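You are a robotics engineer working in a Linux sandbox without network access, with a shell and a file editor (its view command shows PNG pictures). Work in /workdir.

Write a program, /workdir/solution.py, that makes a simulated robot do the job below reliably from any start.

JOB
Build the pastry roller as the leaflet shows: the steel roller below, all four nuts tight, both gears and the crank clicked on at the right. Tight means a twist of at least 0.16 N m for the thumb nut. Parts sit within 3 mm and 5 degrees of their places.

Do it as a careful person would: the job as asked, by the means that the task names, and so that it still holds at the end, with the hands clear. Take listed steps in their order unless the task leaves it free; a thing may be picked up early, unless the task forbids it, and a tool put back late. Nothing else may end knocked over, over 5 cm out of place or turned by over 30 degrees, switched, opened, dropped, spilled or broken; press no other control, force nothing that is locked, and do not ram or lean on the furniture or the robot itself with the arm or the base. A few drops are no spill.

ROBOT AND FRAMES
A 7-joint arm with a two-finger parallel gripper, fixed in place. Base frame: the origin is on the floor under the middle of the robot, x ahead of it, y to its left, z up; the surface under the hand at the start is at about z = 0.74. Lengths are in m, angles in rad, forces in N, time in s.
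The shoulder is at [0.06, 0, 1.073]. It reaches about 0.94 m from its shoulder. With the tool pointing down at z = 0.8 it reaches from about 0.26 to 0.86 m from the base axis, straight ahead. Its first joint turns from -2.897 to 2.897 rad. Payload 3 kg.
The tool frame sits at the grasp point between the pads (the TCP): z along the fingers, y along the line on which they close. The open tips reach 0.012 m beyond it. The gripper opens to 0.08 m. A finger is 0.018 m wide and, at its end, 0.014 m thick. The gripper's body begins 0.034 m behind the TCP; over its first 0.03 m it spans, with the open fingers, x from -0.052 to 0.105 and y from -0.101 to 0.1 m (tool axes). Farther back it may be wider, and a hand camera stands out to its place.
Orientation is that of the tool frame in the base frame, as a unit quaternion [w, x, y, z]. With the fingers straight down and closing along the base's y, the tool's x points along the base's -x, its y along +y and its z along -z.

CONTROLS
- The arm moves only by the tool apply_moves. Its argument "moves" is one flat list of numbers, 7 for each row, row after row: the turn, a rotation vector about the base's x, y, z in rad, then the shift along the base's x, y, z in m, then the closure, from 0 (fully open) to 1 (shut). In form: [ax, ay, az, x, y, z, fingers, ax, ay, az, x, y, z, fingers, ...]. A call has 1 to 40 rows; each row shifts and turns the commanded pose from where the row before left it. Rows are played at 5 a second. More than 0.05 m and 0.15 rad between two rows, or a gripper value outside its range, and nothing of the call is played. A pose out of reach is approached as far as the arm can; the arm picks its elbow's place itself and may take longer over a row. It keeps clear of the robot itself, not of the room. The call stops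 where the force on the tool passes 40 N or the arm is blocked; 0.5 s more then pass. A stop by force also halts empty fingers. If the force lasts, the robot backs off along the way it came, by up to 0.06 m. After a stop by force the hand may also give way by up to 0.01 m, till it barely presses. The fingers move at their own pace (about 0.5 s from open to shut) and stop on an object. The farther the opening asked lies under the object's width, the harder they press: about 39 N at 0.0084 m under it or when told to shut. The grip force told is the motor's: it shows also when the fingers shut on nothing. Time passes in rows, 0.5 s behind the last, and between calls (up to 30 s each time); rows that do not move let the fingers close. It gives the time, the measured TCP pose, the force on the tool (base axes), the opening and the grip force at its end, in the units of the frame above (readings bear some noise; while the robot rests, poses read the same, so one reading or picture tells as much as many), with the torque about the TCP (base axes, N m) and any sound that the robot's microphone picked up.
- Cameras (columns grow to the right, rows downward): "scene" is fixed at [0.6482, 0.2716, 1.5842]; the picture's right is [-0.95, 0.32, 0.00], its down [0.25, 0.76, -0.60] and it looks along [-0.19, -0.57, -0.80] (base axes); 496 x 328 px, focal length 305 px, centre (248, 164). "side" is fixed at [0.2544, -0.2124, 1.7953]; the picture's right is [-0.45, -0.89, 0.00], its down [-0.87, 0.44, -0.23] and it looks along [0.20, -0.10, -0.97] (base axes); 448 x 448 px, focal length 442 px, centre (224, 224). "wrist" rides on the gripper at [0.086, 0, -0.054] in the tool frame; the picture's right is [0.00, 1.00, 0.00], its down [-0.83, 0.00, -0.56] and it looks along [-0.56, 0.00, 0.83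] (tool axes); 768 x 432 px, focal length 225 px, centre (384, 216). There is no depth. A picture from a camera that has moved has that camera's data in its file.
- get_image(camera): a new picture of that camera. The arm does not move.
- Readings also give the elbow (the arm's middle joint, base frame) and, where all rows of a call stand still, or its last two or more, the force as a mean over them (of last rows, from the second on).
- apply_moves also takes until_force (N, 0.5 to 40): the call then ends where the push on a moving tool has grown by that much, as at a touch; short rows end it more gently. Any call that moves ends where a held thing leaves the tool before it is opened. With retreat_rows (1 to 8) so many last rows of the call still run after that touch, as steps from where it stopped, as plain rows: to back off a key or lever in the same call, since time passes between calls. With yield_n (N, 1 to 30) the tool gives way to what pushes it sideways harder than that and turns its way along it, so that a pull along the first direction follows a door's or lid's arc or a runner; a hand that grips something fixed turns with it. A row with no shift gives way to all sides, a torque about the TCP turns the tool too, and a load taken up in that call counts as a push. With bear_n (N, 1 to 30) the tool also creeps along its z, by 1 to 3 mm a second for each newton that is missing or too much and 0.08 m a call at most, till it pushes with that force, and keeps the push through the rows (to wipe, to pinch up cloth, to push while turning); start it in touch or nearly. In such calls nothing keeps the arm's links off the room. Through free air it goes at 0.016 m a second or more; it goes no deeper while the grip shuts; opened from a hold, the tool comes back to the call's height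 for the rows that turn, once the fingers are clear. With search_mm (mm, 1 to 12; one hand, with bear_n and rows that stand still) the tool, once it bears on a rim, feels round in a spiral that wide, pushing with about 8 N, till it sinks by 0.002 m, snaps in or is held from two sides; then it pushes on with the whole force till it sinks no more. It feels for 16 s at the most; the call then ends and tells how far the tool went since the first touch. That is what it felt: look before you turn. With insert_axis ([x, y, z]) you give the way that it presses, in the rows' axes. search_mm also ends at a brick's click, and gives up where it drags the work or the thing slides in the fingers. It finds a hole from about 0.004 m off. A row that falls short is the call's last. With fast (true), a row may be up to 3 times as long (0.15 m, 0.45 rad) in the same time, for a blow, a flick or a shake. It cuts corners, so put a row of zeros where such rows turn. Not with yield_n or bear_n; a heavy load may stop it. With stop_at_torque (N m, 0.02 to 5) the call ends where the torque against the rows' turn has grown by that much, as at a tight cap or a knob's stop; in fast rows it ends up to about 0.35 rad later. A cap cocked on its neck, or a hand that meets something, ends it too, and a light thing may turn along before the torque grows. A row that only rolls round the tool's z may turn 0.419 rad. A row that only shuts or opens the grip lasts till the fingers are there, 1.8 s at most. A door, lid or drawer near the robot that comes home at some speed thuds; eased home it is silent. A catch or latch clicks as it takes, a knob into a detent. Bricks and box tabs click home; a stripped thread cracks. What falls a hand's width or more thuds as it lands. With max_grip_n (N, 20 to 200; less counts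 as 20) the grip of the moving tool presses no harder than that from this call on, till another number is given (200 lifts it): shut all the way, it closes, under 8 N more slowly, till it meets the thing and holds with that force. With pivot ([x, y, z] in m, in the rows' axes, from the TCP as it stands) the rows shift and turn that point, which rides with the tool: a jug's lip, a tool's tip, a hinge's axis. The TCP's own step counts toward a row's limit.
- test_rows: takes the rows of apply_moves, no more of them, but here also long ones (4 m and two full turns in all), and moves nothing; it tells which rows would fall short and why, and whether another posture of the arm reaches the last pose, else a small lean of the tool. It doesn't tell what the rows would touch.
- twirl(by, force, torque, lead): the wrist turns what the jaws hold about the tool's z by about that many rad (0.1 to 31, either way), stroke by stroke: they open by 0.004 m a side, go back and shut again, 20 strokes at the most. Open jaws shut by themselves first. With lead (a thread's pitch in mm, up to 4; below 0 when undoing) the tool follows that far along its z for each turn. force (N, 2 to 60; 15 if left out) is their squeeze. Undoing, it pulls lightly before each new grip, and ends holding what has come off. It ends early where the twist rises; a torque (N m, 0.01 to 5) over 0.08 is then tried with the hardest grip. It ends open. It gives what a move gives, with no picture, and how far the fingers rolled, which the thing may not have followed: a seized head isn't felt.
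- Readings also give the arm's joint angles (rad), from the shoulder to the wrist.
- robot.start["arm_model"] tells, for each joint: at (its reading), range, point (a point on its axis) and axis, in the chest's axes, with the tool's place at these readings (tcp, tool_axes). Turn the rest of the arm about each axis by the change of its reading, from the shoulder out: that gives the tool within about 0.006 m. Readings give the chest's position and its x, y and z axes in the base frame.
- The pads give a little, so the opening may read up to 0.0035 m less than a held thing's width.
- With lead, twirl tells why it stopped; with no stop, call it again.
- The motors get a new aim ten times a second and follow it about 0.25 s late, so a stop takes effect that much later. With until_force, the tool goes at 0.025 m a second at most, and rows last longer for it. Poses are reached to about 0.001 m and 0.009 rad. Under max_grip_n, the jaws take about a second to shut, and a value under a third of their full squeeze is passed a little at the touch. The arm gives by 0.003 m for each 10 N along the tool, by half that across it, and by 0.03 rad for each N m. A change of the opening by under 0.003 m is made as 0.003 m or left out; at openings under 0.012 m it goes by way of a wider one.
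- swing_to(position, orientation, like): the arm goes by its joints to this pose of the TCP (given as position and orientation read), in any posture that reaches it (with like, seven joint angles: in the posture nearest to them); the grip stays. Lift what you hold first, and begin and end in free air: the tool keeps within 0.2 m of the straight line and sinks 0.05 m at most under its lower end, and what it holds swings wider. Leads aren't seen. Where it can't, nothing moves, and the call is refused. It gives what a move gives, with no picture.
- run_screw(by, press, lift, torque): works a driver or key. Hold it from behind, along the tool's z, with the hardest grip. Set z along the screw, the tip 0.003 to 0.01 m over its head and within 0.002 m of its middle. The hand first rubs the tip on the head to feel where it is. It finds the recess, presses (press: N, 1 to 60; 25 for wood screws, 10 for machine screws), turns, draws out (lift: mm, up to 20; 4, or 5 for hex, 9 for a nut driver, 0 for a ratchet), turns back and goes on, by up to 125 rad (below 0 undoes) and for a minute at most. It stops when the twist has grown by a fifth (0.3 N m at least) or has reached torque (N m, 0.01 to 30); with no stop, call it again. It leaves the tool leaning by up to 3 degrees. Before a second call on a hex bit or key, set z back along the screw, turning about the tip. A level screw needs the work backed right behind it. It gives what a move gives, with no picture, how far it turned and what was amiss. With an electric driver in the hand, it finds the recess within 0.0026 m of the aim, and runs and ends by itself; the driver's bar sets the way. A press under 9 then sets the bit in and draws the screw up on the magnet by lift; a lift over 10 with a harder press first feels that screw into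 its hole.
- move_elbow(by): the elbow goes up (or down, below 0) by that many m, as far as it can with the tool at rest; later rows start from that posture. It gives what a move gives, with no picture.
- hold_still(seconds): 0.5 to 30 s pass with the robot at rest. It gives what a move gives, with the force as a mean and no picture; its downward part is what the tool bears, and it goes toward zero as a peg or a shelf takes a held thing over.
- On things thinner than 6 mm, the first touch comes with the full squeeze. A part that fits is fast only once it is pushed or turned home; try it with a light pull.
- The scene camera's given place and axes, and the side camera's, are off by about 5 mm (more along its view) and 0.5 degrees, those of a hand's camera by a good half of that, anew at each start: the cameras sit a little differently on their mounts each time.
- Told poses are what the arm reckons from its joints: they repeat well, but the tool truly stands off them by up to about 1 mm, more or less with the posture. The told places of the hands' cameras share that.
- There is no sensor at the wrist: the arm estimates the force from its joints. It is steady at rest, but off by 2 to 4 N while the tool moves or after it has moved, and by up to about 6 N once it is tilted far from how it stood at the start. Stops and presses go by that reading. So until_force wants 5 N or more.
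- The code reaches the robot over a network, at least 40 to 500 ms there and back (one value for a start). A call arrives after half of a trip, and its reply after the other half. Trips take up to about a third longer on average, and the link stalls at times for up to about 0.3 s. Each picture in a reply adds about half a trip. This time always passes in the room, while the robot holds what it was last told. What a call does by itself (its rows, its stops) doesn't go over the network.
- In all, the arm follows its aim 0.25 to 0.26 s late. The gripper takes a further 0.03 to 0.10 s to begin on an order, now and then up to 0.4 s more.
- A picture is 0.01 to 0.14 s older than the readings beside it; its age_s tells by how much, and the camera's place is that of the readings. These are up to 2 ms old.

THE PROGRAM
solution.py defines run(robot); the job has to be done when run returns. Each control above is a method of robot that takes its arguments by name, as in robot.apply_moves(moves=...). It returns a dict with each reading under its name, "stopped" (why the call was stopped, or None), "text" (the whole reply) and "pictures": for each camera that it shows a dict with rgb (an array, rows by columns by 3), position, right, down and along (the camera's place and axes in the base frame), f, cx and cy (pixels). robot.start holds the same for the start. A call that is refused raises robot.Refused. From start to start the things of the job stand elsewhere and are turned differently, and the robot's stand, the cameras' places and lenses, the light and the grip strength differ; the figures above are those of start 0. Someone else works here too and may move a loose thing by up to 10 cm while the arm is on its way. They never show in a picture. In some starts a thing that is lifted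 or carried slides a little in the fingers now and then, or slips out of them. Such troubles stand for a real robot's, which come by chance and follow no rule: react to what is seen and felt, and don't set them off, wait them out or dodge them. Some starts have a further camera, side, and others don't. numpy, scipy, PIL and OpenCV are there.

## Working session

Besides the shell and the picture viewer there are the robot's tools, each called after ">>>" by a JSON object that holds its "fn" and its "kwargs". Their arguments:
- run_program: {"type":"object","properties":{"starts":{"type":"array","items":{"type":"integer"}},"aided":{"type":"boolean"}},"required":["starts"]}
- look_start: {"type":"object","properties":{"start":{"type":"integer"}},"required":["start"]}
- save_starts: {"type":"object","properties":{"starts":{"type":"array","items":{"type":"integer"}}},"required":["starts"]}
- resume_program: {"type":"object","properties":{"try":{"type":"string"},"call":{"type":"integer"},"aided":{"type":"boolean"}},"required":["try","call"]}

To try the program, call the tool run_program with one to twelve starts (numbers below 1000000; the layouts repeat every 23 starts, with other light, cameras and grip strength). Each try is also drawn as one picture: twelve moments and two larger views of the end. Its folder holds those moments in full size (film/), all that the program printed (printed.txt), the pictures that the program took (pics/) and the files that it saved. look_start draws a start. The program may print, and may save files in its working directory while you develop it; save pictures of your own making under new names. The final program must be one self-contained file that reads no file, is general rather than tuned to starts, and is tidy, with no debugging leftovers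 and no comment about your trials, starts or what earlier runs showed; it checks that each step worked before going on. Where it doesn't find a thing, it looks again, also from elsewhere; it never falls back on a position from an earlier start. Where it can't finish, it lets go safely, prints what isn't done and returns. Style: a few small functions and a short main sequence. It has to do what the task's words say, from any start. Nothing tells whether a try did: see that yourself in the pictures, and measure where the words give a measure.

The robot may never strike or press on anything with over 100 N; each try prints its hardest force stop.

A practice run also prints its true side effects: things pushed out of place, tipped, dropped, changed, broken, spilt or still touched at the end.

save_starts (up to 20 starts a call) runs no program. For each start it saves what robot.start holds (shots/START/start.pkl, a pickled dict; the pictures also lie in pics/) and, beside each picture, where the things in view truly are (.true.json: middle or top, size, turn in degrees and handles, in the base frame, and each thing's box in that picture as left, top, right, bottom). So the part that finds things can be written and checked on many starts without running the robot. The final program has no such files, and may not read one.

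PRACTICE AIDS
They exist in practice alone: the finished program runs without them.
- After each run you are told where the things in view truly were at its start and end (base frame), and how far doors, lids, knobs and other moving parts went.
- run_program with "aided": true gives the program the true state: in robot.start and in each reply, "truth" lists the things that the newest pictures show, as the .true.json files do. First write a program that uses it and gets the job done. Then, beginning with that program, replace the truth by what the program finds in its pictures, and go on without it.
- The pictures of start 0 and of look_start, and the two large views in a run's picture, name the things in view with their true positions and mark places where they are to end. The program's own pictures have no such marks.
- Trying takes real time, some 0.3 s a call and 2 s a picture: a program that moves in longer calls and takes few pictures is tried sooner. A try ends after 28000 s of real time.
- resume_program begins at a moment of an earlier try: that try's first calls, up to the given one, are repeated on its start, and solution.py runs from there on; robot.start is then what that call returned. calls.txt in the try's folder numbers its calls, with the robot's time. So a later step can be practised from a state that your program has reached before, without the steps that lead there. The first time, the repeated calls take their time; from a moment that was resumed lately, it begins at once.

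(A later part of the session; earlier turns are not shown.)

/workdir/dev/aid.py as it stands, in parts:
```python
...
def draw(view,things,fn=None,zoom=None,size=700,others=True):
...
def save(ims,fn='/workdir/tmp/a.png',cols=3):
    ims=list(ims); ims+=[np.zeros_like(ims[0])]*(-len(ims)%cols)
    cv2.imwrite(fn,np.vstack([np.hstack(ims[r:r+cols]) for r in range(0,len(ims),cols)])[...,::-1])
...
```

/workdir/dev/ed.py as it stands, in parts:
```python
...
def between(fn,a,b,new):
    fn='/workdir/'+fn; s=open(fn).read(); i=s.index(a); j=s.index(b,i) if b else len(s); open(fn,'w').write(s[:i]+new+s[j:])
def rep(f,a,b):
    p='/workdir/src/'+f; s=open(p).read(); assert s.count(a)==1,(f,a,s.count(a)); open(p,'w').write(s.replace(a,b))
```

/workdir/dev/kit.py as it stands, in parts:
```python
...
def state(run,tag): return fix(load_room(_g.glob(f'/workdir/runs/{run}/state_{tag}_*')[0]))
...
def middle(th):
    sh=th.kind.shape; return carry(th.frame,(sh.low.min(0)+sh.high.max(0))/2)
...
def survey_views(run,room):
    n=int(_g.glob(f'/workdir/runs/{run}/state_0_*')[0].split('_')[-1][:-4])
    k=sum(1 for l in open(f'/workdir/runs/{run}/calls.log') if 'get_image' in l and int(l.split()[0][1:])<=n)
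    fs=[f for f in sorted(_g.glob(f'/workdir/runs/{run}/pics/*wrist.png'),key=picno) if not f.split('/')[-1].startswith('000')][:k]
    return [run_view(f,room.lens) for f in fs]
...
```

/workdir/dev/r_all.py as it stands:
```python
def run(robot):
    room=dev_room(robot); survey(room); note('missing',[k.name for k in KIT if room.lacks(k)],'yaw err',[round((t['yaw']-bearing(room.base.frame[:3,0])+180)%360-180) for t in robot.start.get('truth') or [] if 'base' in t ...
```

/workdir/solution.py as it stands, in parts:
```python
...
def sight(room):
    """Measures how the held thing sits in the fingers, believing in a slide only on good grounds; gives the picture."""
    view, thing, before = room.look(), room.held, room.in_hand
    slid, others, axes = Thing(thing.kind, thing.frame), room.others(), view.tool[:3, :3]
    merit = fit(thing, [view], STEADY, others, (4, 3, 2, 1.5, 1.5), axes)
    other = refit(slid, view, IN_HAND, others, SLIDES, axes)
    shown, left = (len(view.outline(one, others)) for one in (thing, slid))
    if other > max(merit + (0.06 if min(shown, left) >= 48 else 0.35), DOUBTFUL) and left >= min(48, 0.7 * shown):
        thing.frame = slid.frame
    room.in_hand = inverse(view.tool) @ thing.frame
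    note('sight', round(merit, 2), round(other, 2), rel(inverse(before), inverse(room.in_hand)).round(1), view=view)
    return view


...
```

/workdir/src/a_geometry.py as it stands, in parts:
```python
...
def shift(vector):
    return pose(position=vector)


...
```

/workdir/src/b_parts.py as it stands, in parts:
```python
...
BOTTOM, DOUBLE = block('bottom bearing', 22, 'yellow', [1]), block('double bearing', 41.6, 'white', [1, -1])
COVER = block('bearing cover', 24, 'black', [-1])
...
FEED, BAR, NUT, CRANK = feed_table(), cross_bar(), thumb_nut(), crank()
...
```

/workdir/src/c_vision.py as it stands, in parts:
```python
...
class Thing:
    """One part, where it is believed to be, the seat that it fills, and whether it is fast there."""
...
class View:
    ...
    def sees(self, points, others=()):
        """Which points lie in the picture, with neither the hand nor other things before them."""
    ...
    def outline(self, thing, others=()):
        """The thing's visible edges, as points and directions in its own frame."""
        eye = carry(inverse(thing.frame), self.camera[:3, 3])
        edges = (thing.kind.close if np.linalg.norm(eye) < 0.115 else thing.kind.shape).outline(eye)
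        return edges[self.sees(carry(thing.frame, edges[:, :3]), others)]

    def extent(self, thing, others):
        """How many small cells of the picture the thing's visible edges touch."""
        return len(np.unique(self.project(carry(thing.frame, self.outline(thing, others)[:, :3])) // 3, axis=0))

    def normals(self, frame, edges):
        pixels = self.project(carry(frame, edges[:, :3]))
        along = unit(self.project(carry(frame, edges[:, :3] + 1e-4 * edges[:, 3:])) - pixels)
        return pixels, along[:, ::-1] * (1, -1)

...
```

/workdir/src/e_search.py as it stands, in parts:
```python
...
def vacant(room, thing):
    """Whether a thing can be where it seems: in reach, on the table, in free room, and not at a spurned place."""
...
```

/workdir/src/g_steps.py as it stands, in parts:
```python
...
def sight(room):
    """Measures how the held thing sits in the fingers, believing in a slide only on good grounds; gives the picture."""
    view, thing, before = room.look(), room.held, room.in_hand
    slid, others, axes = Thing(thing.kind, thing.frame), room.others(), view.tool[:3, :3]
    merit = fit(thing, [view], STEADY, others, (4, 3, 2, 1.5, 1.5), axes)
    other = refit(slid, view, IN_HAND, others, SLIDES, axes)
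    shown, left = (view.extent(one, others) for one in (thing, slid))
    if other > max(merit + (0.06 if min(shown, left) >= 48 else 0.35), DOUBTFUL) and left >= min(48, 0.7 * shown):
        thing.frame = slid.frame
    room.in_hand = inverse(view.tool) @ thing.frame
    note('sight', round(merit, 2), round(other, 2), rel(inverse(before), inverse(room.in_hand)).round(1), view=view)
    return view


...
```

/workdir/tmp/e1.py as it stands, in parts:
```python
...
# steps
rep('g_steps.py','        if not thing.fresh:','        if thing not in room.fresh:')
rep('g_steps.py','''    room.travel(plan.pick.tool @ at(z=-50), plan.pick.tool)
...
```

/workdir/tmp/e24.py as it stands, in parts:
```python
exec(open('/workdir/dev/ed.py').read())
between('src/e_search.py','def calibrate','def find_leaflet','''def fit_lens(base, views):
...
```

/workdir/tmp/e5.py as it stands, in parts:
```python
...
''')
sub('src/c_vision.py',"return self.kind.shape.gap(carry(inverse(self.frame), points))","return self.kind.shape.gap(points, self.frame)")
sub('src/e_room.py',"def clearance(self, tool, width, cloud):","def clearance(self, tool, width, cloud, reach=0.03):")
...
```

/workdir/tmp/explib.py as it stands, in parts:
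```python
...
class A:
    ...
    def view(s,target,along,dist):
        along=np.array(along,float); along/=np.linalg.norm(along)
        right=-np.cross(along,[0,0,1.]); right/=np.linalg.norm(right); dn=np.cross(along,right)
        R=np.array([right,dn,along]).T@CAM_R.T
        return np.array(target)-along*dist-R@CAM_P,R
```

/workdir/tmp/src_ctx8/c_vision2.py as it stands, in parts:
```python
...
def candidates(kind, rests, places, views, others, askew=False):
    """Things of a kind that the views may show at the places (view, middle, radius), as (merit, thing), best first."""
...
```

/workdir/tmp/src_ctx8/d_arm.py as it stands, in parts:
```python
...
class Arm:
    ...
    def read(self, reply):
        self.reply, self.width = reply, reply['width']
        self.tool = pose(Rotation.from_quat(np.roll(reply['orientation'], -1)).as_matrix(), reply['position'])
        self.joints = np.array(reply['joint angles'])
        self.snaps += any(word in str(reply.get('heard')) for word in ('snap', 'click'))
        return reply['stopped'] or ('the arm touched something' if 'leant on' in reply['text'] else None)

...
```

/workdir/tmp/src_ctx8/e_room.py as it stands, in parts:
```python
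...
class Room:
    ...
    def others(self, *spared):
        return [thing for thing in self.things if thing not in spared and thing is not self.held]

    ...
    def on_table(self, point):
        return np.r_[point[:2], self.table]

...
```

```bash
cd /workdir; python3 - <<'E'
exec(open('/workdir/dev/ed.py').read())
rep('g_steps.py',"(view.extent(one, others) for one","(len(view.outline(one, others)) for one")
between('src/c_vision.py',"    def extent(","    def normals(","")
E
echo "SEED=3; PROB=0.3" > tmp/drop_cfg.py; sh dev/mk.sh dev/full.py dev/r_all.py tmp/drop_cfg.py dev/r_drop.py
```

```text
(no output)
```

>>> {"fn": "run_program", "kwargs": {"starts": [94,101,102,103,104,105,106,107], "aided": true}}

```text
start 94: the program ran to its end; ended at 1046 s after 559 calls; force stops 0; side effects: none; picture: runs/039_start94/film.png
truly, at the start (base frame, m): roller base middle [0.502, 0.13, 0.826], turned -90.0 degrees; bottom bearing middle [0.587, 0.444, 0.751], turned 7.0 degrees; bottom bearing middle [0.544, 0.321, 0.751], turned -180.0 degrees; double bearing middle [0.701, 0.377, 0.761], turned 149.0 degrees; double bearing middle [0.628, 0.183, 0.761], turned -177.0 degrees; bearing cover middle [0.347, 0.561, 0.752], turned 92.0 degrees; bearing cover middle [0.485, 0.4, 0.752], turned -81.0 degrees; steel roller middle [0.316, 0.124, 0.768], turned -178.0 degrees; wooden roller middle [0.388, 0.139, 0.768], turned -178.0 degrees; feed table middle [0.396, 0.558, 0.77], turned 69.0 degrees; cross bar middle [0.298, 0.384, 0.756], turned -97.0 degrees; cross bar middle [0.349, 0.378, 0.756], turned -97.0 degrees; yellow gear middle [0.345, -0.191, 0.768], turned 180.0 degrees; blue gear middle [0.345, -0.243, 0.768], turned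 180.0 degrees; thumb nut middle [0.445, -0.091, 0.748], turned 98.0 degrees; thumb nut middle [0.37, -0.031, 0.748], turned 117.0 degrees
truly, at the end (base frame, m): roller base middle [0.502, 0.13, 0.826], turned -90.0 degrees; bottom bearing middle [0.505, 0.215, 0.813], turned -90.0 degrees; bottom bearing middle [0.505, 0.045, 0.813], turned 90.0 degrees; double bearing middle [0.701, 0.377, 0.761], turned 149.0 degrees; double bearing middle [0.628, 0.183, 0.761], turned -177.0 degrees; bearing cover middle [0.347, 0.561, 0.752], turned 92.0 degrees; bearing cover middle [0.485, 0.4, 0.752], turned -81.0 degrees; steel roller middle [0.505, 0.11, 0.824], turned -180.0 degrees; wooden roller middle [0.572, -0.109, 0.76], turned -90.0 degrees; feed table middle [0.396, 0.558, 0.77], turned 69.0 degrees; cross bar middle [0.298, 0.384, 0.756], turned -97.0 degrees; cross bar middle [0.349, 0.378, 0.756], turned -97.0 degrees; yellow gear middle [0.345, -0.191, 0.768], turned 180.0 degrees; blue gear middle [0.345, -0.243, 0.768], turned 180.0 degrees; thumb nut middle [0.445, -0.091, 0.748], turned 98.0 degrees; thumb nut middle [0.37, -0.031, 0.748], turned 117.0 degrees
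bottom bearing: the bottom bearing slipped out
bottom bearing: the bottom bearing slipped out
feed table: the feed table is not as it was
feed table: the grip on the feed table failed
feed table: the feed table cannot be gripped
feed table: the grip on the feed table failed
feed table: the grip on the feed table failed
feed table: the grip on the feed table failed
feed table: the grip on the feed table failed
feed table: the grip on the feed table failed
GAVE UP the grip on the feed table failed

start 101: the program ran to its end; ended at 1977 s after 1172 calls; force stops 0; side effects: pr drive on the floor; picture: runs/039_start101/film.png
truly, at the start (base frame, m): roller base middle [0.333, 0.449, 0.826], turned 129.0 degrees; bottom bearing middle [0.194, 0.625, 0.751], turned -58.0 degrees; bottom bearing middle [0.324, 0.653, 0.751], turned 49.0 degrees; double bearing middle [0.231, 0.752, 0.761], turned 89.0 degrees; double bearing middle [0.119, 0.786, 0.761], turned 150.0 degrees; bearing cover middle [0.11, 0.626, 0.752], turned 165.0 degrees; bearing cover middle [0.107, 0.401, 0.752], turned 150.0 degrees; steel roller middle [0.207, 0.284, 0.768], turned -142.0 degrees; wooden roller middle [0.256, 0.339, 0.768], turned -142.0 degrees; feed table middle [-0.033, 0.67, 0.757], turned -87.0 degrees; cross bar middle [-0.021, 0.504, 0.756], turned -50.0 degrees; cross bar middle [0.02, 0.538, 0.756], turned -50.0 degrees; yellow gear middle [0.522, 0.124, 0.768], turned -157.0 degrees; blue gear middle [0.542, 0.076, 0.768], turned -157.0 degrees; thumb nut middle [0.317, 0.182, 0.748], turned 126.0 degrees; thumb nut middle [0.409, 0.158, 0.748], turned 101.0 degrees
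truly, at the end (base frame, m): roller base middle [0.333, 0.449, 0.826], turned 129.0 degrees; bottom bearing middle [0.277, 0.513, 0.813], turned 129.0 degrees; bottom bearing middle [0.385, 0.381, 0.813], turned -50.0 degrees; double bearing middle [0.231, 0.752, 0.761], turned 89.0 degrees; double bearing middle [0.119, 0.786, 0.761], turned 150.0 degrees; bearing cover middle [0.11, 0.626, 0.752], turned 165.0 degrees; bearing cover middle [0.107, 0.401, 0.752], turned 150.0 degrees; steel roller middle [0.395, 0.493, 0.02], turned -130.0 degrees; wooden roller middle [0.256, 0.339, 0.768], turned 38.0 degrees; feed table middle [-0.033, 0.67, 0.757], turned -87.0 degrees; cross bar middle [-0.021, 0.504, 0.756], turned -50.0 degrees; cross bar middle [0.02, 0.538, 0.756], turned -50.0 degrees; yellow gear middle [0.522, 0.124, 0.768], turned -157.0 degrees; blue gear middle [0.542, 0.076, 0.768], turned -157.0 degrees; thumb nut middle [0.317, 0.182, 0.748], turned 126.0 degrees; thumb nut middle [0.409, 0.158, 0.748], turned 101.0 degrees
bottom bearing: the bottom bearing slipped out
steel roller: the steel roller slipped out
steel roller: the arm was stopped: fell short
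steel roller: the arm was stopped: fell short
steel roller: the arm was stopped: fell short
steel roller: the arm was stopped: fell short
steel roller: the arm was stopped: fell short
steel roller: the arm was stopped: fell short
GAVE UP the arm was stopped: fell short

start 102: the program ran to its end; ended at 1227 s after 881 calls; force stops 0; side effects: none; picture: runs/039_start102/film.png
truly, at the start (base frame, m): roller base middle [0.752, -0.127, 0.826], turned -87.0 degrees; bottom bearing middle [0.762, 0.047, 0.751], turned 84.0 degrees; bottom bearing middle [0.732, 0.129, 0.751], turned -106.0 degrees; double bearing middle [0.745, 0.375, 0.761], turned 81.0 degrees; double bearing middle [0.855, 0.122, 0.761], turned 97.0 degrees; bearing cover middle [0.609, 0.349, 0.752], turned 109.0 degrees; bearing cover middle [0.851, 0.298, 0.752], turned 169.0 degrees; steel roller middle [0.548, -0.095, 0.768], turned 176.0 degrees; wooden roller middle [0.621, -0.089, 0.768], turned 176.0 degrees; feed table middle [0.697, 0.249, 0.802], turned -26.0 degrees; cross bar middle [0.551, 0.19, 0.756], turned -90.0 degrees; cross bar middle [0.603, 0.19, 0.756], turned -90.0 degrees; yellow gear middle [0.675, -0.464, 0.768], turned -174.0 degrees; blue gear middle [0.681, -0.515, 0.768], turned -174.0 degrees; thumb nut middle [0.624, -0.285, 0.748], turned -51.0 degrees; thumb nut middle [0.577, -0.359, 0.748], turned -29.0 degrees
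truly, at the end (base frame, m): roller base middle [0.751, -0.127, 0.826], turned -86.0 degrees; bottom bearing middle [0.759, -0.211, 0.813], turned 94.0 degrees; bottom bearing middle [0.749, -0.041, 0.813], turned -86.0 degrees; double bearing middle [0.749, -0.041, 0.845], turned 94.0 degrees; double bearing middle [0.759, -0.212, 0.845], turned 94.0 degrees; bearing cover middle [0.749, -0.041, 0.877], turned 94.0 degrees; bearing cover middle [0.759, -0.211, 0.877], turned 94.0 degrees; steel roller middle [0.755, -0.146, 0.824], turned -176.0 degrees; wooden roller middle [0.754, -0.134, 0.865], turned -177.0 degrees; feed table middle [0.701, -0.131, 0.806], turned -87.0 degrees; cross bar middle [0.724, -0.128, 0.893], turned -86.0 degrees; cross bar middle [0.784, -0.125, 0.893], turned -86.0 degrees; yellow gear middle [0.76, -0.23, 0.824], turned -176.0 degrees; blue gear middle [0.76, -0.23, 0.865], turned -177.0 degrees; thumb nut middle [0.743, -0.137, 0.897], turned -83.0 degrees; thumb nut middle [0.778, -0.04, 0.914], turned 15.0 degrees
wooden roller: the wooden roller slipped out
bearing cover: the bearing cover is not as it was
cross bar: the cross bar slipped out
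cross bar: the cross bar slipped out
thumb nut: the thumb nut slipped out
crank: the crank slipped out
done

start 103: the program ran to its end; ended at 3162 s after 1523 calls; force stops 0; side effects: none; picture: runs/039_start103/film.png
truly, at the start (base frame, m): roller base middle [0.654, -0.032, 0.826], turned -87.0 degrees; bottom bearing middle [0.589, 0.121, 0.751], turned 62.0 degrees; bottom bearing middle [0.736, 0.146, 0.751], turned -155.0 degrees; double bearing middle [0.616, 0.222, 0.761], turned 45.0 degrees; double bearing middle [0.742, 0.263, 0.761], turned -16.0 degrees; bearing cover middle [0.764, 0.007, 0.752], turned -167.0 degrees; bearing cover middle [0.481, 0.136, 0.752], turned 87.0 degrees; steel roller middle [0.446, -0.058, 0.768], turned 180.0 degrees; wooden roller middle [0.518, -0.046, 0.768], turned 180.0 degrees; feed table middle [0.623, 0.421, 0.792], turned 1.0 degrees; cross bar middle [0.461, 0.282, 0.756], turned -96.0 degrees; cross bar middle [0.513, 0.276, 0.756], turned -96.0 degrees; yellow gear middle [0.463, -0.358, 0.768], turned 166.0 degrees; blue gear middle [0.451, -0.409, 0.768], turned 166.0 degrees; thumb nut middle [0.455, -0.205, 0.748], turned 90.0 degrees; thumb nut middle [0.435, -0.286, 0.748], turned 95.0 degrees
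truly, at the end (base frame, m): roller base middle [0.654, -0.032, 0.826], turned -87.0 degrees; bottom bearing middle [0.661, -0.117, 0.813], turned 93.0 degrees; bottom bearing middle [0.654, 0.053, 0.813], turned 92.0 degrees; double bearing middle [0.616, 0.222, 0.761], turned 45.0 degrees; double bearing middle [0.742, 0.263, 0.761], turned -16.0 degrees; bearing cover middle [0.764, 0.007, 0.752], turned -167.0 degrees; bearing cover middle [0.481, 0.136, 0.752], turned 87.0 degrees; steel roller middle [0.658, -0.053, 0.824], turned 2.0 degrees; wooden roller middle [0.44, -0.047, 0.768], turned 1.0 degrees; feed table middle [0.522, -0.058, 0.762], turned 93.0 degrees; cross bar middle [0.461, 0.282, 0.756], turned -96.0 degrees; cross bar middle [0.513, 0.276, 0.756], turned -96.0 degrees; yellow gear middle [0.463, -0.358, 0.768], turned 166.0 degrees; blue gear middle [0.451, -0.409, 0.768], turned 166.0 degrees; thumb nut middle [0.455, -0.205, 0.748], turned 90.0 degrees; thumb nut middle [0.435, -0.286, 0.748], turned 95.0 degrees
steel roller: the steel roller slipped out
feed table: the feed table slipped out
feed table: the grip on the feed table failed
feed table: the feed table cannot be gripped
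feed table: the grip on the feed table failed
feed table: the grip on the feed table failed
feed table: the feed table cannot be gripped
feed table: the grip on the feed table failed
feed table: the feed table cannot be gripped
feed table: the grip on the feed table failed
feed table: the feed table is not to be seen
GAVE UP the feed table is not to be seen

start 104: the program ran to its end; ended at 1810 s after 921 calls; force stops 0; side effects: none; picture: runs/039_start104/film.png
truly, at the start (base frame, m): roller base middle [0.384, 0.384, 0.826], turned 134.0 degrees; bottom bearing middle [0.122, 0.314, 0.751], turned -143.0 degrees; bottom bearing middle [0.449, 0.493, 0.751], turned -120.0 degrees; double bearing middle [0.247, 0.47, 0.761], turned -36.0 degrees; double bearing middle [0.39, 0.575, 0.761], turned 6.0 degrees; bearing cover middle [0.149, 0.553, 0.752], turned -51.0 degrees; bearing cover middle [0.249, 0.6, 0.752], turned -13.0 degrees; steel roller middle [0.279, 0.213, 0.768], turned -138.0 degrees; wooden roller middle [0.324, 0.27, 0.768], turned -138.0 degrees; feed table middle [0.252, 0.775, 0.792], turned 97.0 degrees; cross bar middle [0.063, 0.436, 0.756], turned -46.0 degrees; cross bar middle [0.1, 0.472, 0.756], turned -46.0 degrees; yellow gear middle [0.621, 0.071, 0.768], turned -152.0 degrees; blue gear middle [0.646, 0.026, 0.768], turned -152.0 degrees; thumb nut middle [0.477, 0.057, 0.748], turned 51.0 degrees; thumb nut middle [0.436, 0.09, 0.748], turned 39.0 degrees
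truly, at the end (base frame, m): roller base middle [0.384, 0.384, 0.826], turned 134.0 degrees; bottom bearing middle [0.441, 0.32, 0.813], turned 134.0 degrees; bottom bearing middle [0.324, 0.443, 0.813], turned -46.0 degrees; double bearing middle [0.324, 0.443, 0.845], turned -46.0 degrees; double bearing middle [0.441, 0.32, 0.845], turned 134.0 degrees; bearing cover middle [0.323, 0.444, 0.877], turned -46.0 degrees; bearing cover middle [0.441, 0.32, 0.877], turned -46.0 degrees; steel roller middle [0.368, 0.397, 0.824], turned 44.0 degrees; wooden roller middle [0.376, 0.388, 0.865], turned 44.0 degrees; feed table middle [0.42, 0.419, 0.806], turned 134.0 degrees; cross bar middle [0.36, 0.362, 0.893], turned -46.0 degrees; cross bar middle [0.166, 0.461, 0.744], turned -47.0 degrees; yellow gear middle [0.621, 0.071, 0.768], turned -152.0 degrees; blue gear middle [0.646, 0.026, 0.768], turned -152.0 degrees; thumb nut middle [0.436, 0.09, 0.748], turned 39.0 degrees; thumb nut middle [0.481, 0.205, 0.748], turned 137.0 degrees
bottom bearing: the bottom bearing slipped out
double bearing: the double bearing slipped out
double bearing: the double bearing slipped out
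double bearing: the double bearing does not sit well in the hand
double bearing: the double bearing does not sit well in the hand
double bearing: the double bearing slipped out
cross bar: the cross bar slipped out
cross bar: the cross bar is not to be seen
GAVE UP the cross bar is not to be seen

start 105: the program ran to its end; ended at 1646 s after 1130 calls; force stops 1, the hardest at 40 N; side effects: none; picture: runs/039_start105/film.png
truly, at the start (base frame, m): roller base middle [0.475, 0.305, 0.826], turned -45.0 degrees; bottom bearing middle [0.637, 0.257, 0.751], turned 139.0 degrees; bottom bearing middle [0.11, 0.59, 0.751], turned 117.0 degrees; double bearing middle [0.344, 0.547, 0.761], turned 68.0 degrees; double bearing middle [0.402, 0.443, 0.761], turned -33.0 degrees; bearing cover middle [0.25, 0.413, 0.752], turned -47.0 degrees; bearing cover middle [0.3, 0.357, 0.752], turned -20.0 degrees; steel roller middle [0.373, 0.137, 0.768], turned -133.0 degrees; wooden roller middle [0.414, 0.197, 0.768], turned -133.0 degrees; feed table middle [0.28, 0.632, 0.802], turned -151.0 degrees; cross bar middle [0.145, 0.317, 0.756], turned -45.0 degrees; cross bar middle [0.182, 0.354, 0.756], turned -45.0 degrees; yellow gear middle [0.607, -0.017, 0.768], turned -170.0 degrees; blue gear middle [0.616, -0.068, 0.768], turned -170.0 degrees; thumb nut middle [0.554, 0.069, 0.748], turned 62.0 degrees; thumb nut middle [0.471, 0.023, 0.748], turned 153.0 degrees
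truly, at the end (base frame, m): roller base middle [0.475, 0.305, 0.826], turned -45.0 degrees; bottom bearing middle [0.417, 0.369, 0.813], turned 135.0 degrees; bottom bearing middle [0.538, 0.248, 0.813], turned -45.0 degrees; double bearing middle [0.417, 0.368, 0.845], turned -45.0 degrees; double bearing middle [0.538, 0.248, 0.845], turned -45.0 degrees; bearing cover middle [0.417, 0.368, 0.877], turned -45.0 degrees; bearing cover middle [0.538, 0.248, 0.877], turned -45.0 degrees; steel roller middle [0.492, 0.294, 0.824], turned -135.0 degrees; wooden roller middle [0.483, 0.303, 0.865], turned -135.0 degrees; feed table middle [0.44, 0.27, 0.806], turned -45.0 degrees; cross bar middle [0.457, 0.287, 0.893], turned 135.0 degrees; cross bar middle [0.499, 0.33, 0.893], turned -45.0 degrees; yellow gear middle [0.551, 0.235, 0.824], turned -135.0 degrees; blue gear middle [0.551, 0.235, 0.865], turned -135.0 degrees; thumb nut middle [0.438, 0.389, 0.914], turned 81.0 degrees; thumb nut middle [0.516, 0.226, 0.914], turned -175.0 degrees
bottom bearing: the bottom bearing slipped out
bottom bearing: the bottom bearing slipped out
feed table: the feed table slipped out
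wooden roller: the wooden roller slipped out
bearing cover: the bearing cover slipped out
thumb nut: the thumb nut slipped out
blue gear: the blue gear slipped out
crank: the crank slipped out
done

start 106: the program ran to its end; ended at 1716 s after 1156 calls; force stops 1, the hardest at 40 N; side effects: pr cradle is still touched; picture: runs/039_start106/film.png
truly, at the start (base frame, m): roller base middle [0.404, 0.447, 0.826], turned -45.0 degrees; bottom bearing middle [0.195, 0.545, 0.751], turned -176.0 degrees; bottom bearing middle [0.58, 0.446, 0.751], turned -98.0 degrees; double bearing middle [0.478, 0.551, 0.761], turned 13.0 degrees; double bearing middle [0.072, 0.667, 0.761], turned 52.0 degrees; bearing cover middle [0.276, 0.605, 0.752], turned -18.0 degrees; bearing cover middle [0.319, 0.694, 0.752], turned -175.0 degrees; steel roller middle [0.252, 0.315, 0.768], turned -139.0 degrees; wooden roller middle [0.298, 0.372, 0.768], turned -139.0 degrees; feed table middle [0.275, 0.779, 0.766], turned -81.0 degrees; cross bar middle [0.065, 0.496, 0.756], turned -37.0 degrees; cross bar middle [0.097, 0.537, 0.756], turned -37.0 degrees; yellow gear middle [0.625, 0.108, 0.768], turned -118.0 degrees; blue gear middle [0.671, 0.084, 0.768], turned -118.0 degrees; thumb nut middle [0.375, 0.175, 0.748], turned -147.0 degrees; thumb nut middle [0.448, 0.183, 0.748], turned 42.0 degrees
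truly, at the end (base frame, m): roller base middle [0.404, 0.447, 0.826], turned -45.0 degrees; bottom bearing middle [0.347, 0.51, 0.813], turned 135.0 degrees; bottom bearing middle [0.468, 0.389, 0.813], turned 135.0 degrees; double bearing middle [0.468, 0.389, 0.845], turned 135.0 degrees; double bearing middle [0.346, 0.51, 0.845], turned -45.0 degrees; bearing cover middle [0.467, 0.389, 0.877], turned -45.0 degrees; bearing cover middle [0.346, 0.51, 0.877], turned 135.0 degrees; steel roller middle [0.422, 0.434, 0.824], turned 45.0 degrees; wooden roller middle [0.412, 0.444, 0.865], turned -135.0 degrees; feed table middle [0.369, 0.411, 0.806], turned -45.0 degrees; cross bar middle [0.386, 0.428, 0.893], turned -45.0 degrees; cross bar middle [0.429, 0.47, 0.893], turned -45.0 degrees; yellow gear middle [0.625, 0.108, 0.768], turned -118.0 degrees; blue gear middle [0.671, 0.084, 0.768], turned -118.0 degrees; thumb nut middle [0.383, 0.17, 0.748], turned -143.0 degrees; thumb nut middle [0.368, 0.53, 0.914], turned 83.0 degrees
steel roller: the steel roller slipped out
double bearing: the double bearing slipped out
double bearing: the double bearing does not go on
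double bearing: the double bearing does not go on
wooden roller: the grip on the wooden roller failed
thumb nut: the thumb nut slipped out
thumb nut: the grip on the thumb nut failed
thumb nut: the grip on the thumb nut failed
thumb nut: the grip on the thumb nut failed
thumb nut: the grip on the thumb nut failed
thumb nut: the grip on the thumb nut failed
thumb nut: the grip on the thumb nut failed
GAVE UP the grip on the thumb nut failed

start 107: the program ran to its end; ended at 593 s after 310 calls; force stops 0; side effects: none; picture: runs/039_start107/film.png
truly, at the start (base frame, m): roller base middle [0.411, 0.641, 0.826], turned -1.0 degrees; bottom bearing middle [0.02, 0.803, 0.751], turned -82.0 degrees; bottom bearing middle [0.319, 0.535, 0.751], turned -101.0 degrees; double bearing middle [0.215, 0.6, 0.761], turned -67.0 degrees; double bearing middle [0.262, 0.693, 0.761], turned 2.0 degrees; bearing cover middle [-0.073, 0.512, 0.752], turned 62.0 degrees; bearing cover middle [0.111, 0.674, 0.752], turned 39.0 degrees; steel roller middle [0.37, 0.389, 0.768], turned -91.0 degrees; wooden roller middle [0.359, 0.461, 0.768], turned -91.0 degrees; feed table middle [-0.026, 0.656, 0.792], turned -5.0 degrees; cross bar middle [0.106, 0.442, 0.756], turned 30.0 degrees; cross bar middle [0.08, 0.487, 0.756], turned 30.0 degrees; yellow gear middle [0.649, 0.435, 0.768], turned -88.0 degrees; blue gear middle [0.701, 0.436, 0.768], turned -88.0 degrees; thumb nut middle [0.555, 0.394, 0.748], turned -153.0 degrees; thumb nut middle [0.553, 0.46, 0.748], turned -69.0 degrees
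truly, at the end (base frame, m): roller base middle [0.411, 0.641, 0.826], turned -1.0 degrees; bottom bearing middle [-0.014, 1.024, 0.751], turned -78.0 degrees; bottom bearing middle [0.327, 0.646, 0.813], turned 179.0 degrees; double bearing middle [0.215, 0.6, 0.761], turned -67.0 degrees; double bearing middle [0.262, 0.693, 0.761], turned 2.0 degrees; bearing cover middle [-0.073, 0.512, 0.752], turned 62.0 degrees; bearing cover middle [0.111, 0.674, 0.752], turned 39.0 degrees; steel roller middle [0.37, 0.389, 0.768], turned -91.0 degrees; wooden roller middle [0.359, 0.461, 0.768], turned -91.0 degrees; feed table middle [-0.026, 0.656, 0.792], turned -5.0 degrees; cross bar middle [0.106, 0.442, 0.756], turned 30.0 degrees; cross bar middle [0.08, 0.487, 0.756], turned 30.0 degrees; yellow gear middle [0.649, 0.435, 0.768], turned -88.0 degrees; blue gear middle [0.701, 0.436, 0.768], turned -88.0 degrees; thumb nut middle [0.555, 0.394, 0.748], turned -153.0 degrees; thumb nut middle [0.553, 0.46, 0.748], turned -69.0 degrees
bottom bearing: the bottom bearing slipped out
bottom bearing: the bottom bearing is not to be seen
GAVE UP the bottom bearing is not to be seen
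```

```bash
cd /workdir; grep rss runs/039_start9*/log.txt runs/039_start102/log.txt | sed -n '1p;4p;$p' | cut -c1-120; awk '/SEAT 3/{f=1} f' runs/039_start94/log.txt | grep -v ' base ' | cut -c1-150 | head -30
```

```text
runs/039_start94/log.txt:#101 SEAT 0 bottom bearing cpu 0 wall 0 rss 360 
runs/039_start94/log.txt:#293 SEAT 3 feed table cpu 43 wall 266 rss 360 
runs/039_start102/log.txt:#791 SEAT 17 crank cpu 102 wall 785 rss 351 
#293 SEAT 3 feed table cpu 43 wall 266 rss 360 
#293 plan feed table False 3.7 [-119. 119.  16.  56. -18.  53.] 
#297 relook 0.31 [ 0. -0. -0.2 -2.  2.1 0.1] 
#298 TROUBLE the feed table is not as it was [32]
#323 spot feed table 0.62 [71. -4. 75.] [0. 0.1 1. ] err 676 [33]
#323 plan feed table True 3.8 [ 127. -127.  0.  56. -18.  53.] 
#328 relook 0.3 [ 0. -0.1 -0.7 0.5 -2.6 0.2] 
#330 grip None -3.5 
#332 TROUBLE the grip on the feed table failed [34]
#358 spot feed table 0.61 [72. -4. 75.] [-0. -0.1 1. ] err 680 [35]
#359 TROUBLE the feed table cannot be gripped [36]
#385 spot feed table 0.59 [71. -4. 77.] [-0. -0. 1.] err 673 [37]
#385 plan feed table True 3.7 [127. 127.  0. 56. 18. 53.] 
#389 relook 0.48 [-0.  0. -0.1 -0.6 11.4 -0. ] 
#391 grip None -3.5 
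#393 TROUBLE the grip on the feed table failed [38]
#432 spot feed table 0.5 [68. 8. 82.] [-0. -0.2 1. ] err 563 [39]
#445 spot feed table 0.57 [71. 8. 79.] [ 0.2 -0.1 1. ] err 568 [40]
#445 plan feed table True 4.4 [127. 127.  0. 56. 18. 53.] 
#450 relook 0.39 [-0.2 0.1 -0.9 1.8 6.4 0.5] 
#452 grip None -3.5 
#454 TROUBLE the grip on the feed table failed [41]
#479 spot feed table 0.61 [71. 8. 82.] [ 0. -0.5 0.9] err 583 [42]
#479 plan feed table True 3.8 [-119. -119. -16.  56.  18.  53.] 
#484 relook 0.4 [ 0.  0.5 -0.9 -0.4 1.2 0.5] 
#486 grip None -3.5 
#488 TROUBLE the grip on the feed table failed [43]
#513 spot feed table 0.6 [71. 8. 82.] [ 0. -0.5 0.9] err 583 [44]
#513 plan feed table True 3.9 [ 127. -127.  0.  56.  18.  53.] 
#519 relook 0.46 [-0.  0.  0.1 3.  1.9 1. ] 
```

```bash
cd /workdir; python3 dev/look.py 039_start94:32 039_start94:33 039_start94:40; grep -E 'missing|spot' runs/039_start94/log.txt | head -8 | cut -c1-150; cat > tmp/t69.py <<'E'
exec(open('/workdir/dev/kit.py').read())
room=state('039_start94',0)
for t in room.things: print(t.kind.name,middle(t).round(3),t.frame[2,:3].round(2))
E
python3 tmp/t69.py | grep -E 'feed|hold|leaf|cover|double'
```

```text
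#88 spot feed table 0.62 [71. -3. 76.] [ 0. -0. 1.] err 671 [1]
#101 missing ['double bearing', 'bearing cover'] yaw err [0] [0.1 0.2 0. 1.5 2.1 1.1] 
#139 spot bottom bearing 0.83 [59. 42. 75.] [-0. -0. 1.] err 1 [4]
#196 spot bottom bearing 0.76 [58. 34. 75.] [-1. -0. 0.] err 1 [13]
#209 spot bottom bearing 0.73 [58. 34. 75.] [-1. 0. -0.] err 1 [14]
#323 spot feed table 0.62 [71. -4. 75.] [0. 0.1 1. ] err 676 [33]
#358 spot feed table 0.61 [72. -4. 75.] [-0. -0.1 1. ] err 680 [35]
#385 spot feed table 0.59 [71. -4. 77.] [-0. -0. 1.] err 673 [37]
leaflet [0.76 0.06 0.87] [-0.   -0.5   0.87]
holder [0.5  0.52 0.76] [ 0. -0.  1.]
bearing cover [0.48 0.4  0.75] [ 0. -0.  1.]
double bearing [0.63 0.18 0.76] [-0. -0.  1.]
feed table [ 0.71 -0.04  0.73] [ 0. -0.  1.]
```

View /workdir/tmp/a.png

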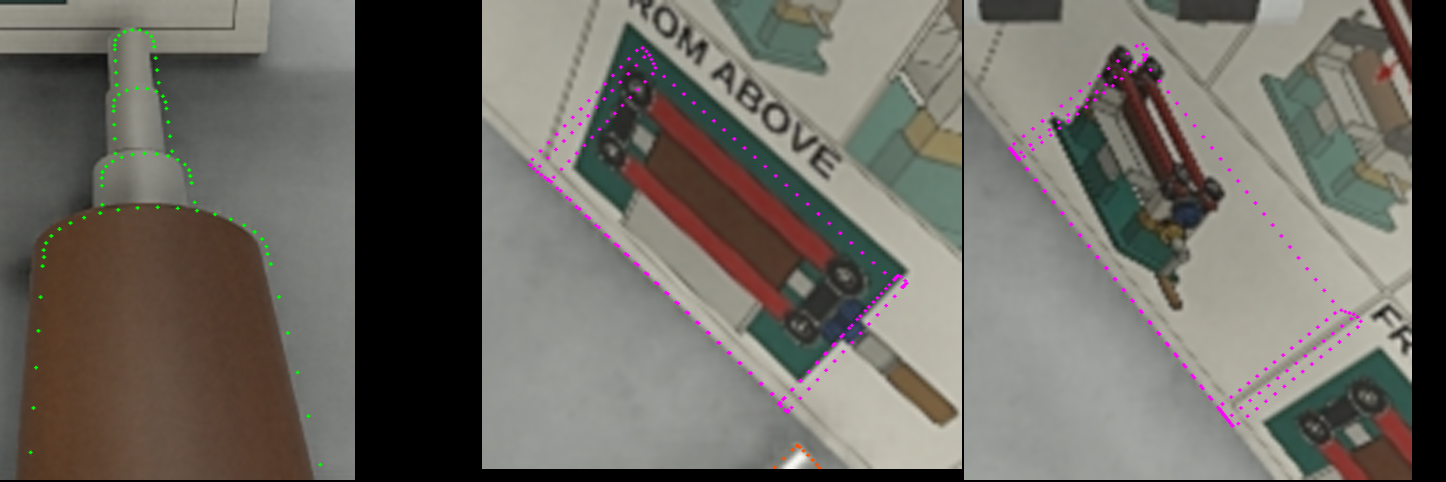

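```bash
cd /workdir; cat > tmp/t70.py <<'E'
exec(open('/workdir/dev/kit.py').read())
run='039_start94'; room=state(run,0); V=survey_views(run,room); print(len(V))
room.things=[t for t in room.things if t.kind is not FEED]
ims=[]
for kind,p in ((DOUBLE,(0.701,0.377,0.761)),(COVER,(0.347,0.561,0.752)),(FEED,(0.396,0.558,0.77))):
    p=np.array(p); S=[i for i,v in enumerate(V) if v.sees(p[None],room.others())[0]]
    S.sort(key=lambda i:np.linalg.norm(V[i].camera[:3,3]-p)); print(kind.name,[(i,round(np.linalg.norm(V[i].camera[:3,3]-p),2)) for i in S])
    for rests,ask in ((kind.rests,False),(kind.postures,True),(kind.leans,True)):
        c=candidates(kind,rests,[(V[i],room.on_table(p),0.05) for i in S[:4]],V,room.others(),ask)
        print('  ',[(round(m,2),round(1000*np.linalg.norm(middle(t)-p)),vacant(room,t)) for m,t in c[:4]])
        if rests is kind.postures or (len(ims)%2==0 and ask): best=c[0][1] if c else Thing(kind,shift(p))
    ims+=[draw(V[i],[best]+room.others(),zoom=[0],size=480) for i in S[:2]]
save(ims,cols=3)
E
OMP_NUM_THREADS=1 python3 tmp/t70.py
```

```text
22
double bearing [(7, np.float64(0.41)), (0, np.float64(0.43)), (11, np.float64(0.46)), (1, np.float64(0.47)), (17, np.float64(0.49)), (5, np.float64(0.59)), (6, np.float64(0.66))]
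   [(np.float64(0.71), 1, True), (np.float64(0.71), 1, True), (np.float64(0.7), 1, True), (np.float64(0.7), 1, True)]
   [(np.float64(0.76), 3, True), (np.float64(0.76), 3, True), (np.float64(0.76), 3, True), (np.float64(0.75), 3, True)]
   [(np.float64(0.39), 6, True), (np.float64(0.38), 3, True), (np.float64(0.37), 7, True), (np.float64(0.33), 6, True)]
bearing cover [(11, np.float64(0.32)), (7, np.float64(0.36)), (12, np.float64(0.37)), (8, np.float64(0.47)), (13, np.float64(0.53)), (1, np.float64(0.54)), (2, np.float64(0.55)), (3, np.float64(0.58)), (4, np.float64(0.66)), (6, np.float64(0.71))]
   [(np.float64(0.26), 1, True), (np.float64(0.26), 1, True), (np.float64(0.18), 16, True), (np.float64(0.14), 5, True)]
   [(np.float64(0.28), 1, True), (np.float64(0.26), 1, True), (np.float64(0.26), 1, True), (np.float64(0.23), 3, True)]
   [(np.float64(0.22), 39, True), (np.float64(0.22), 39, True), (np.float64(0.16), 35, True), (np.float64(0.16), 35, True)]
feed table [(11, np.float64(0.3)), (7, np.float64(0.33)), (12, np.float64(0.38)), (1, np.float64(0.52)), (2, np.float64(0.55)), (13, np.float64(0.55)), (4, np.float64(0.64)), (6, np.float64(0.7)), (18, np.float64(0.73))]
   [(np.float64(0.3), 15, True), (np.float64(0.28), 15, True), (np.float64(0.28), 17, True), (np.float64(0.24), 57, True)]
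   [(np.float64(0.79), 2, True), (np.float64(0.43), 4, True), (np.float64(0.3), 15, True), (np.float64(0.29), 47, True)]
   [(np.float64(0.79), 2, True), (np.float64(0.79), 2, True), (np.float64(0.79), 2, True), (np.float64(0.79), 2, True)]
```

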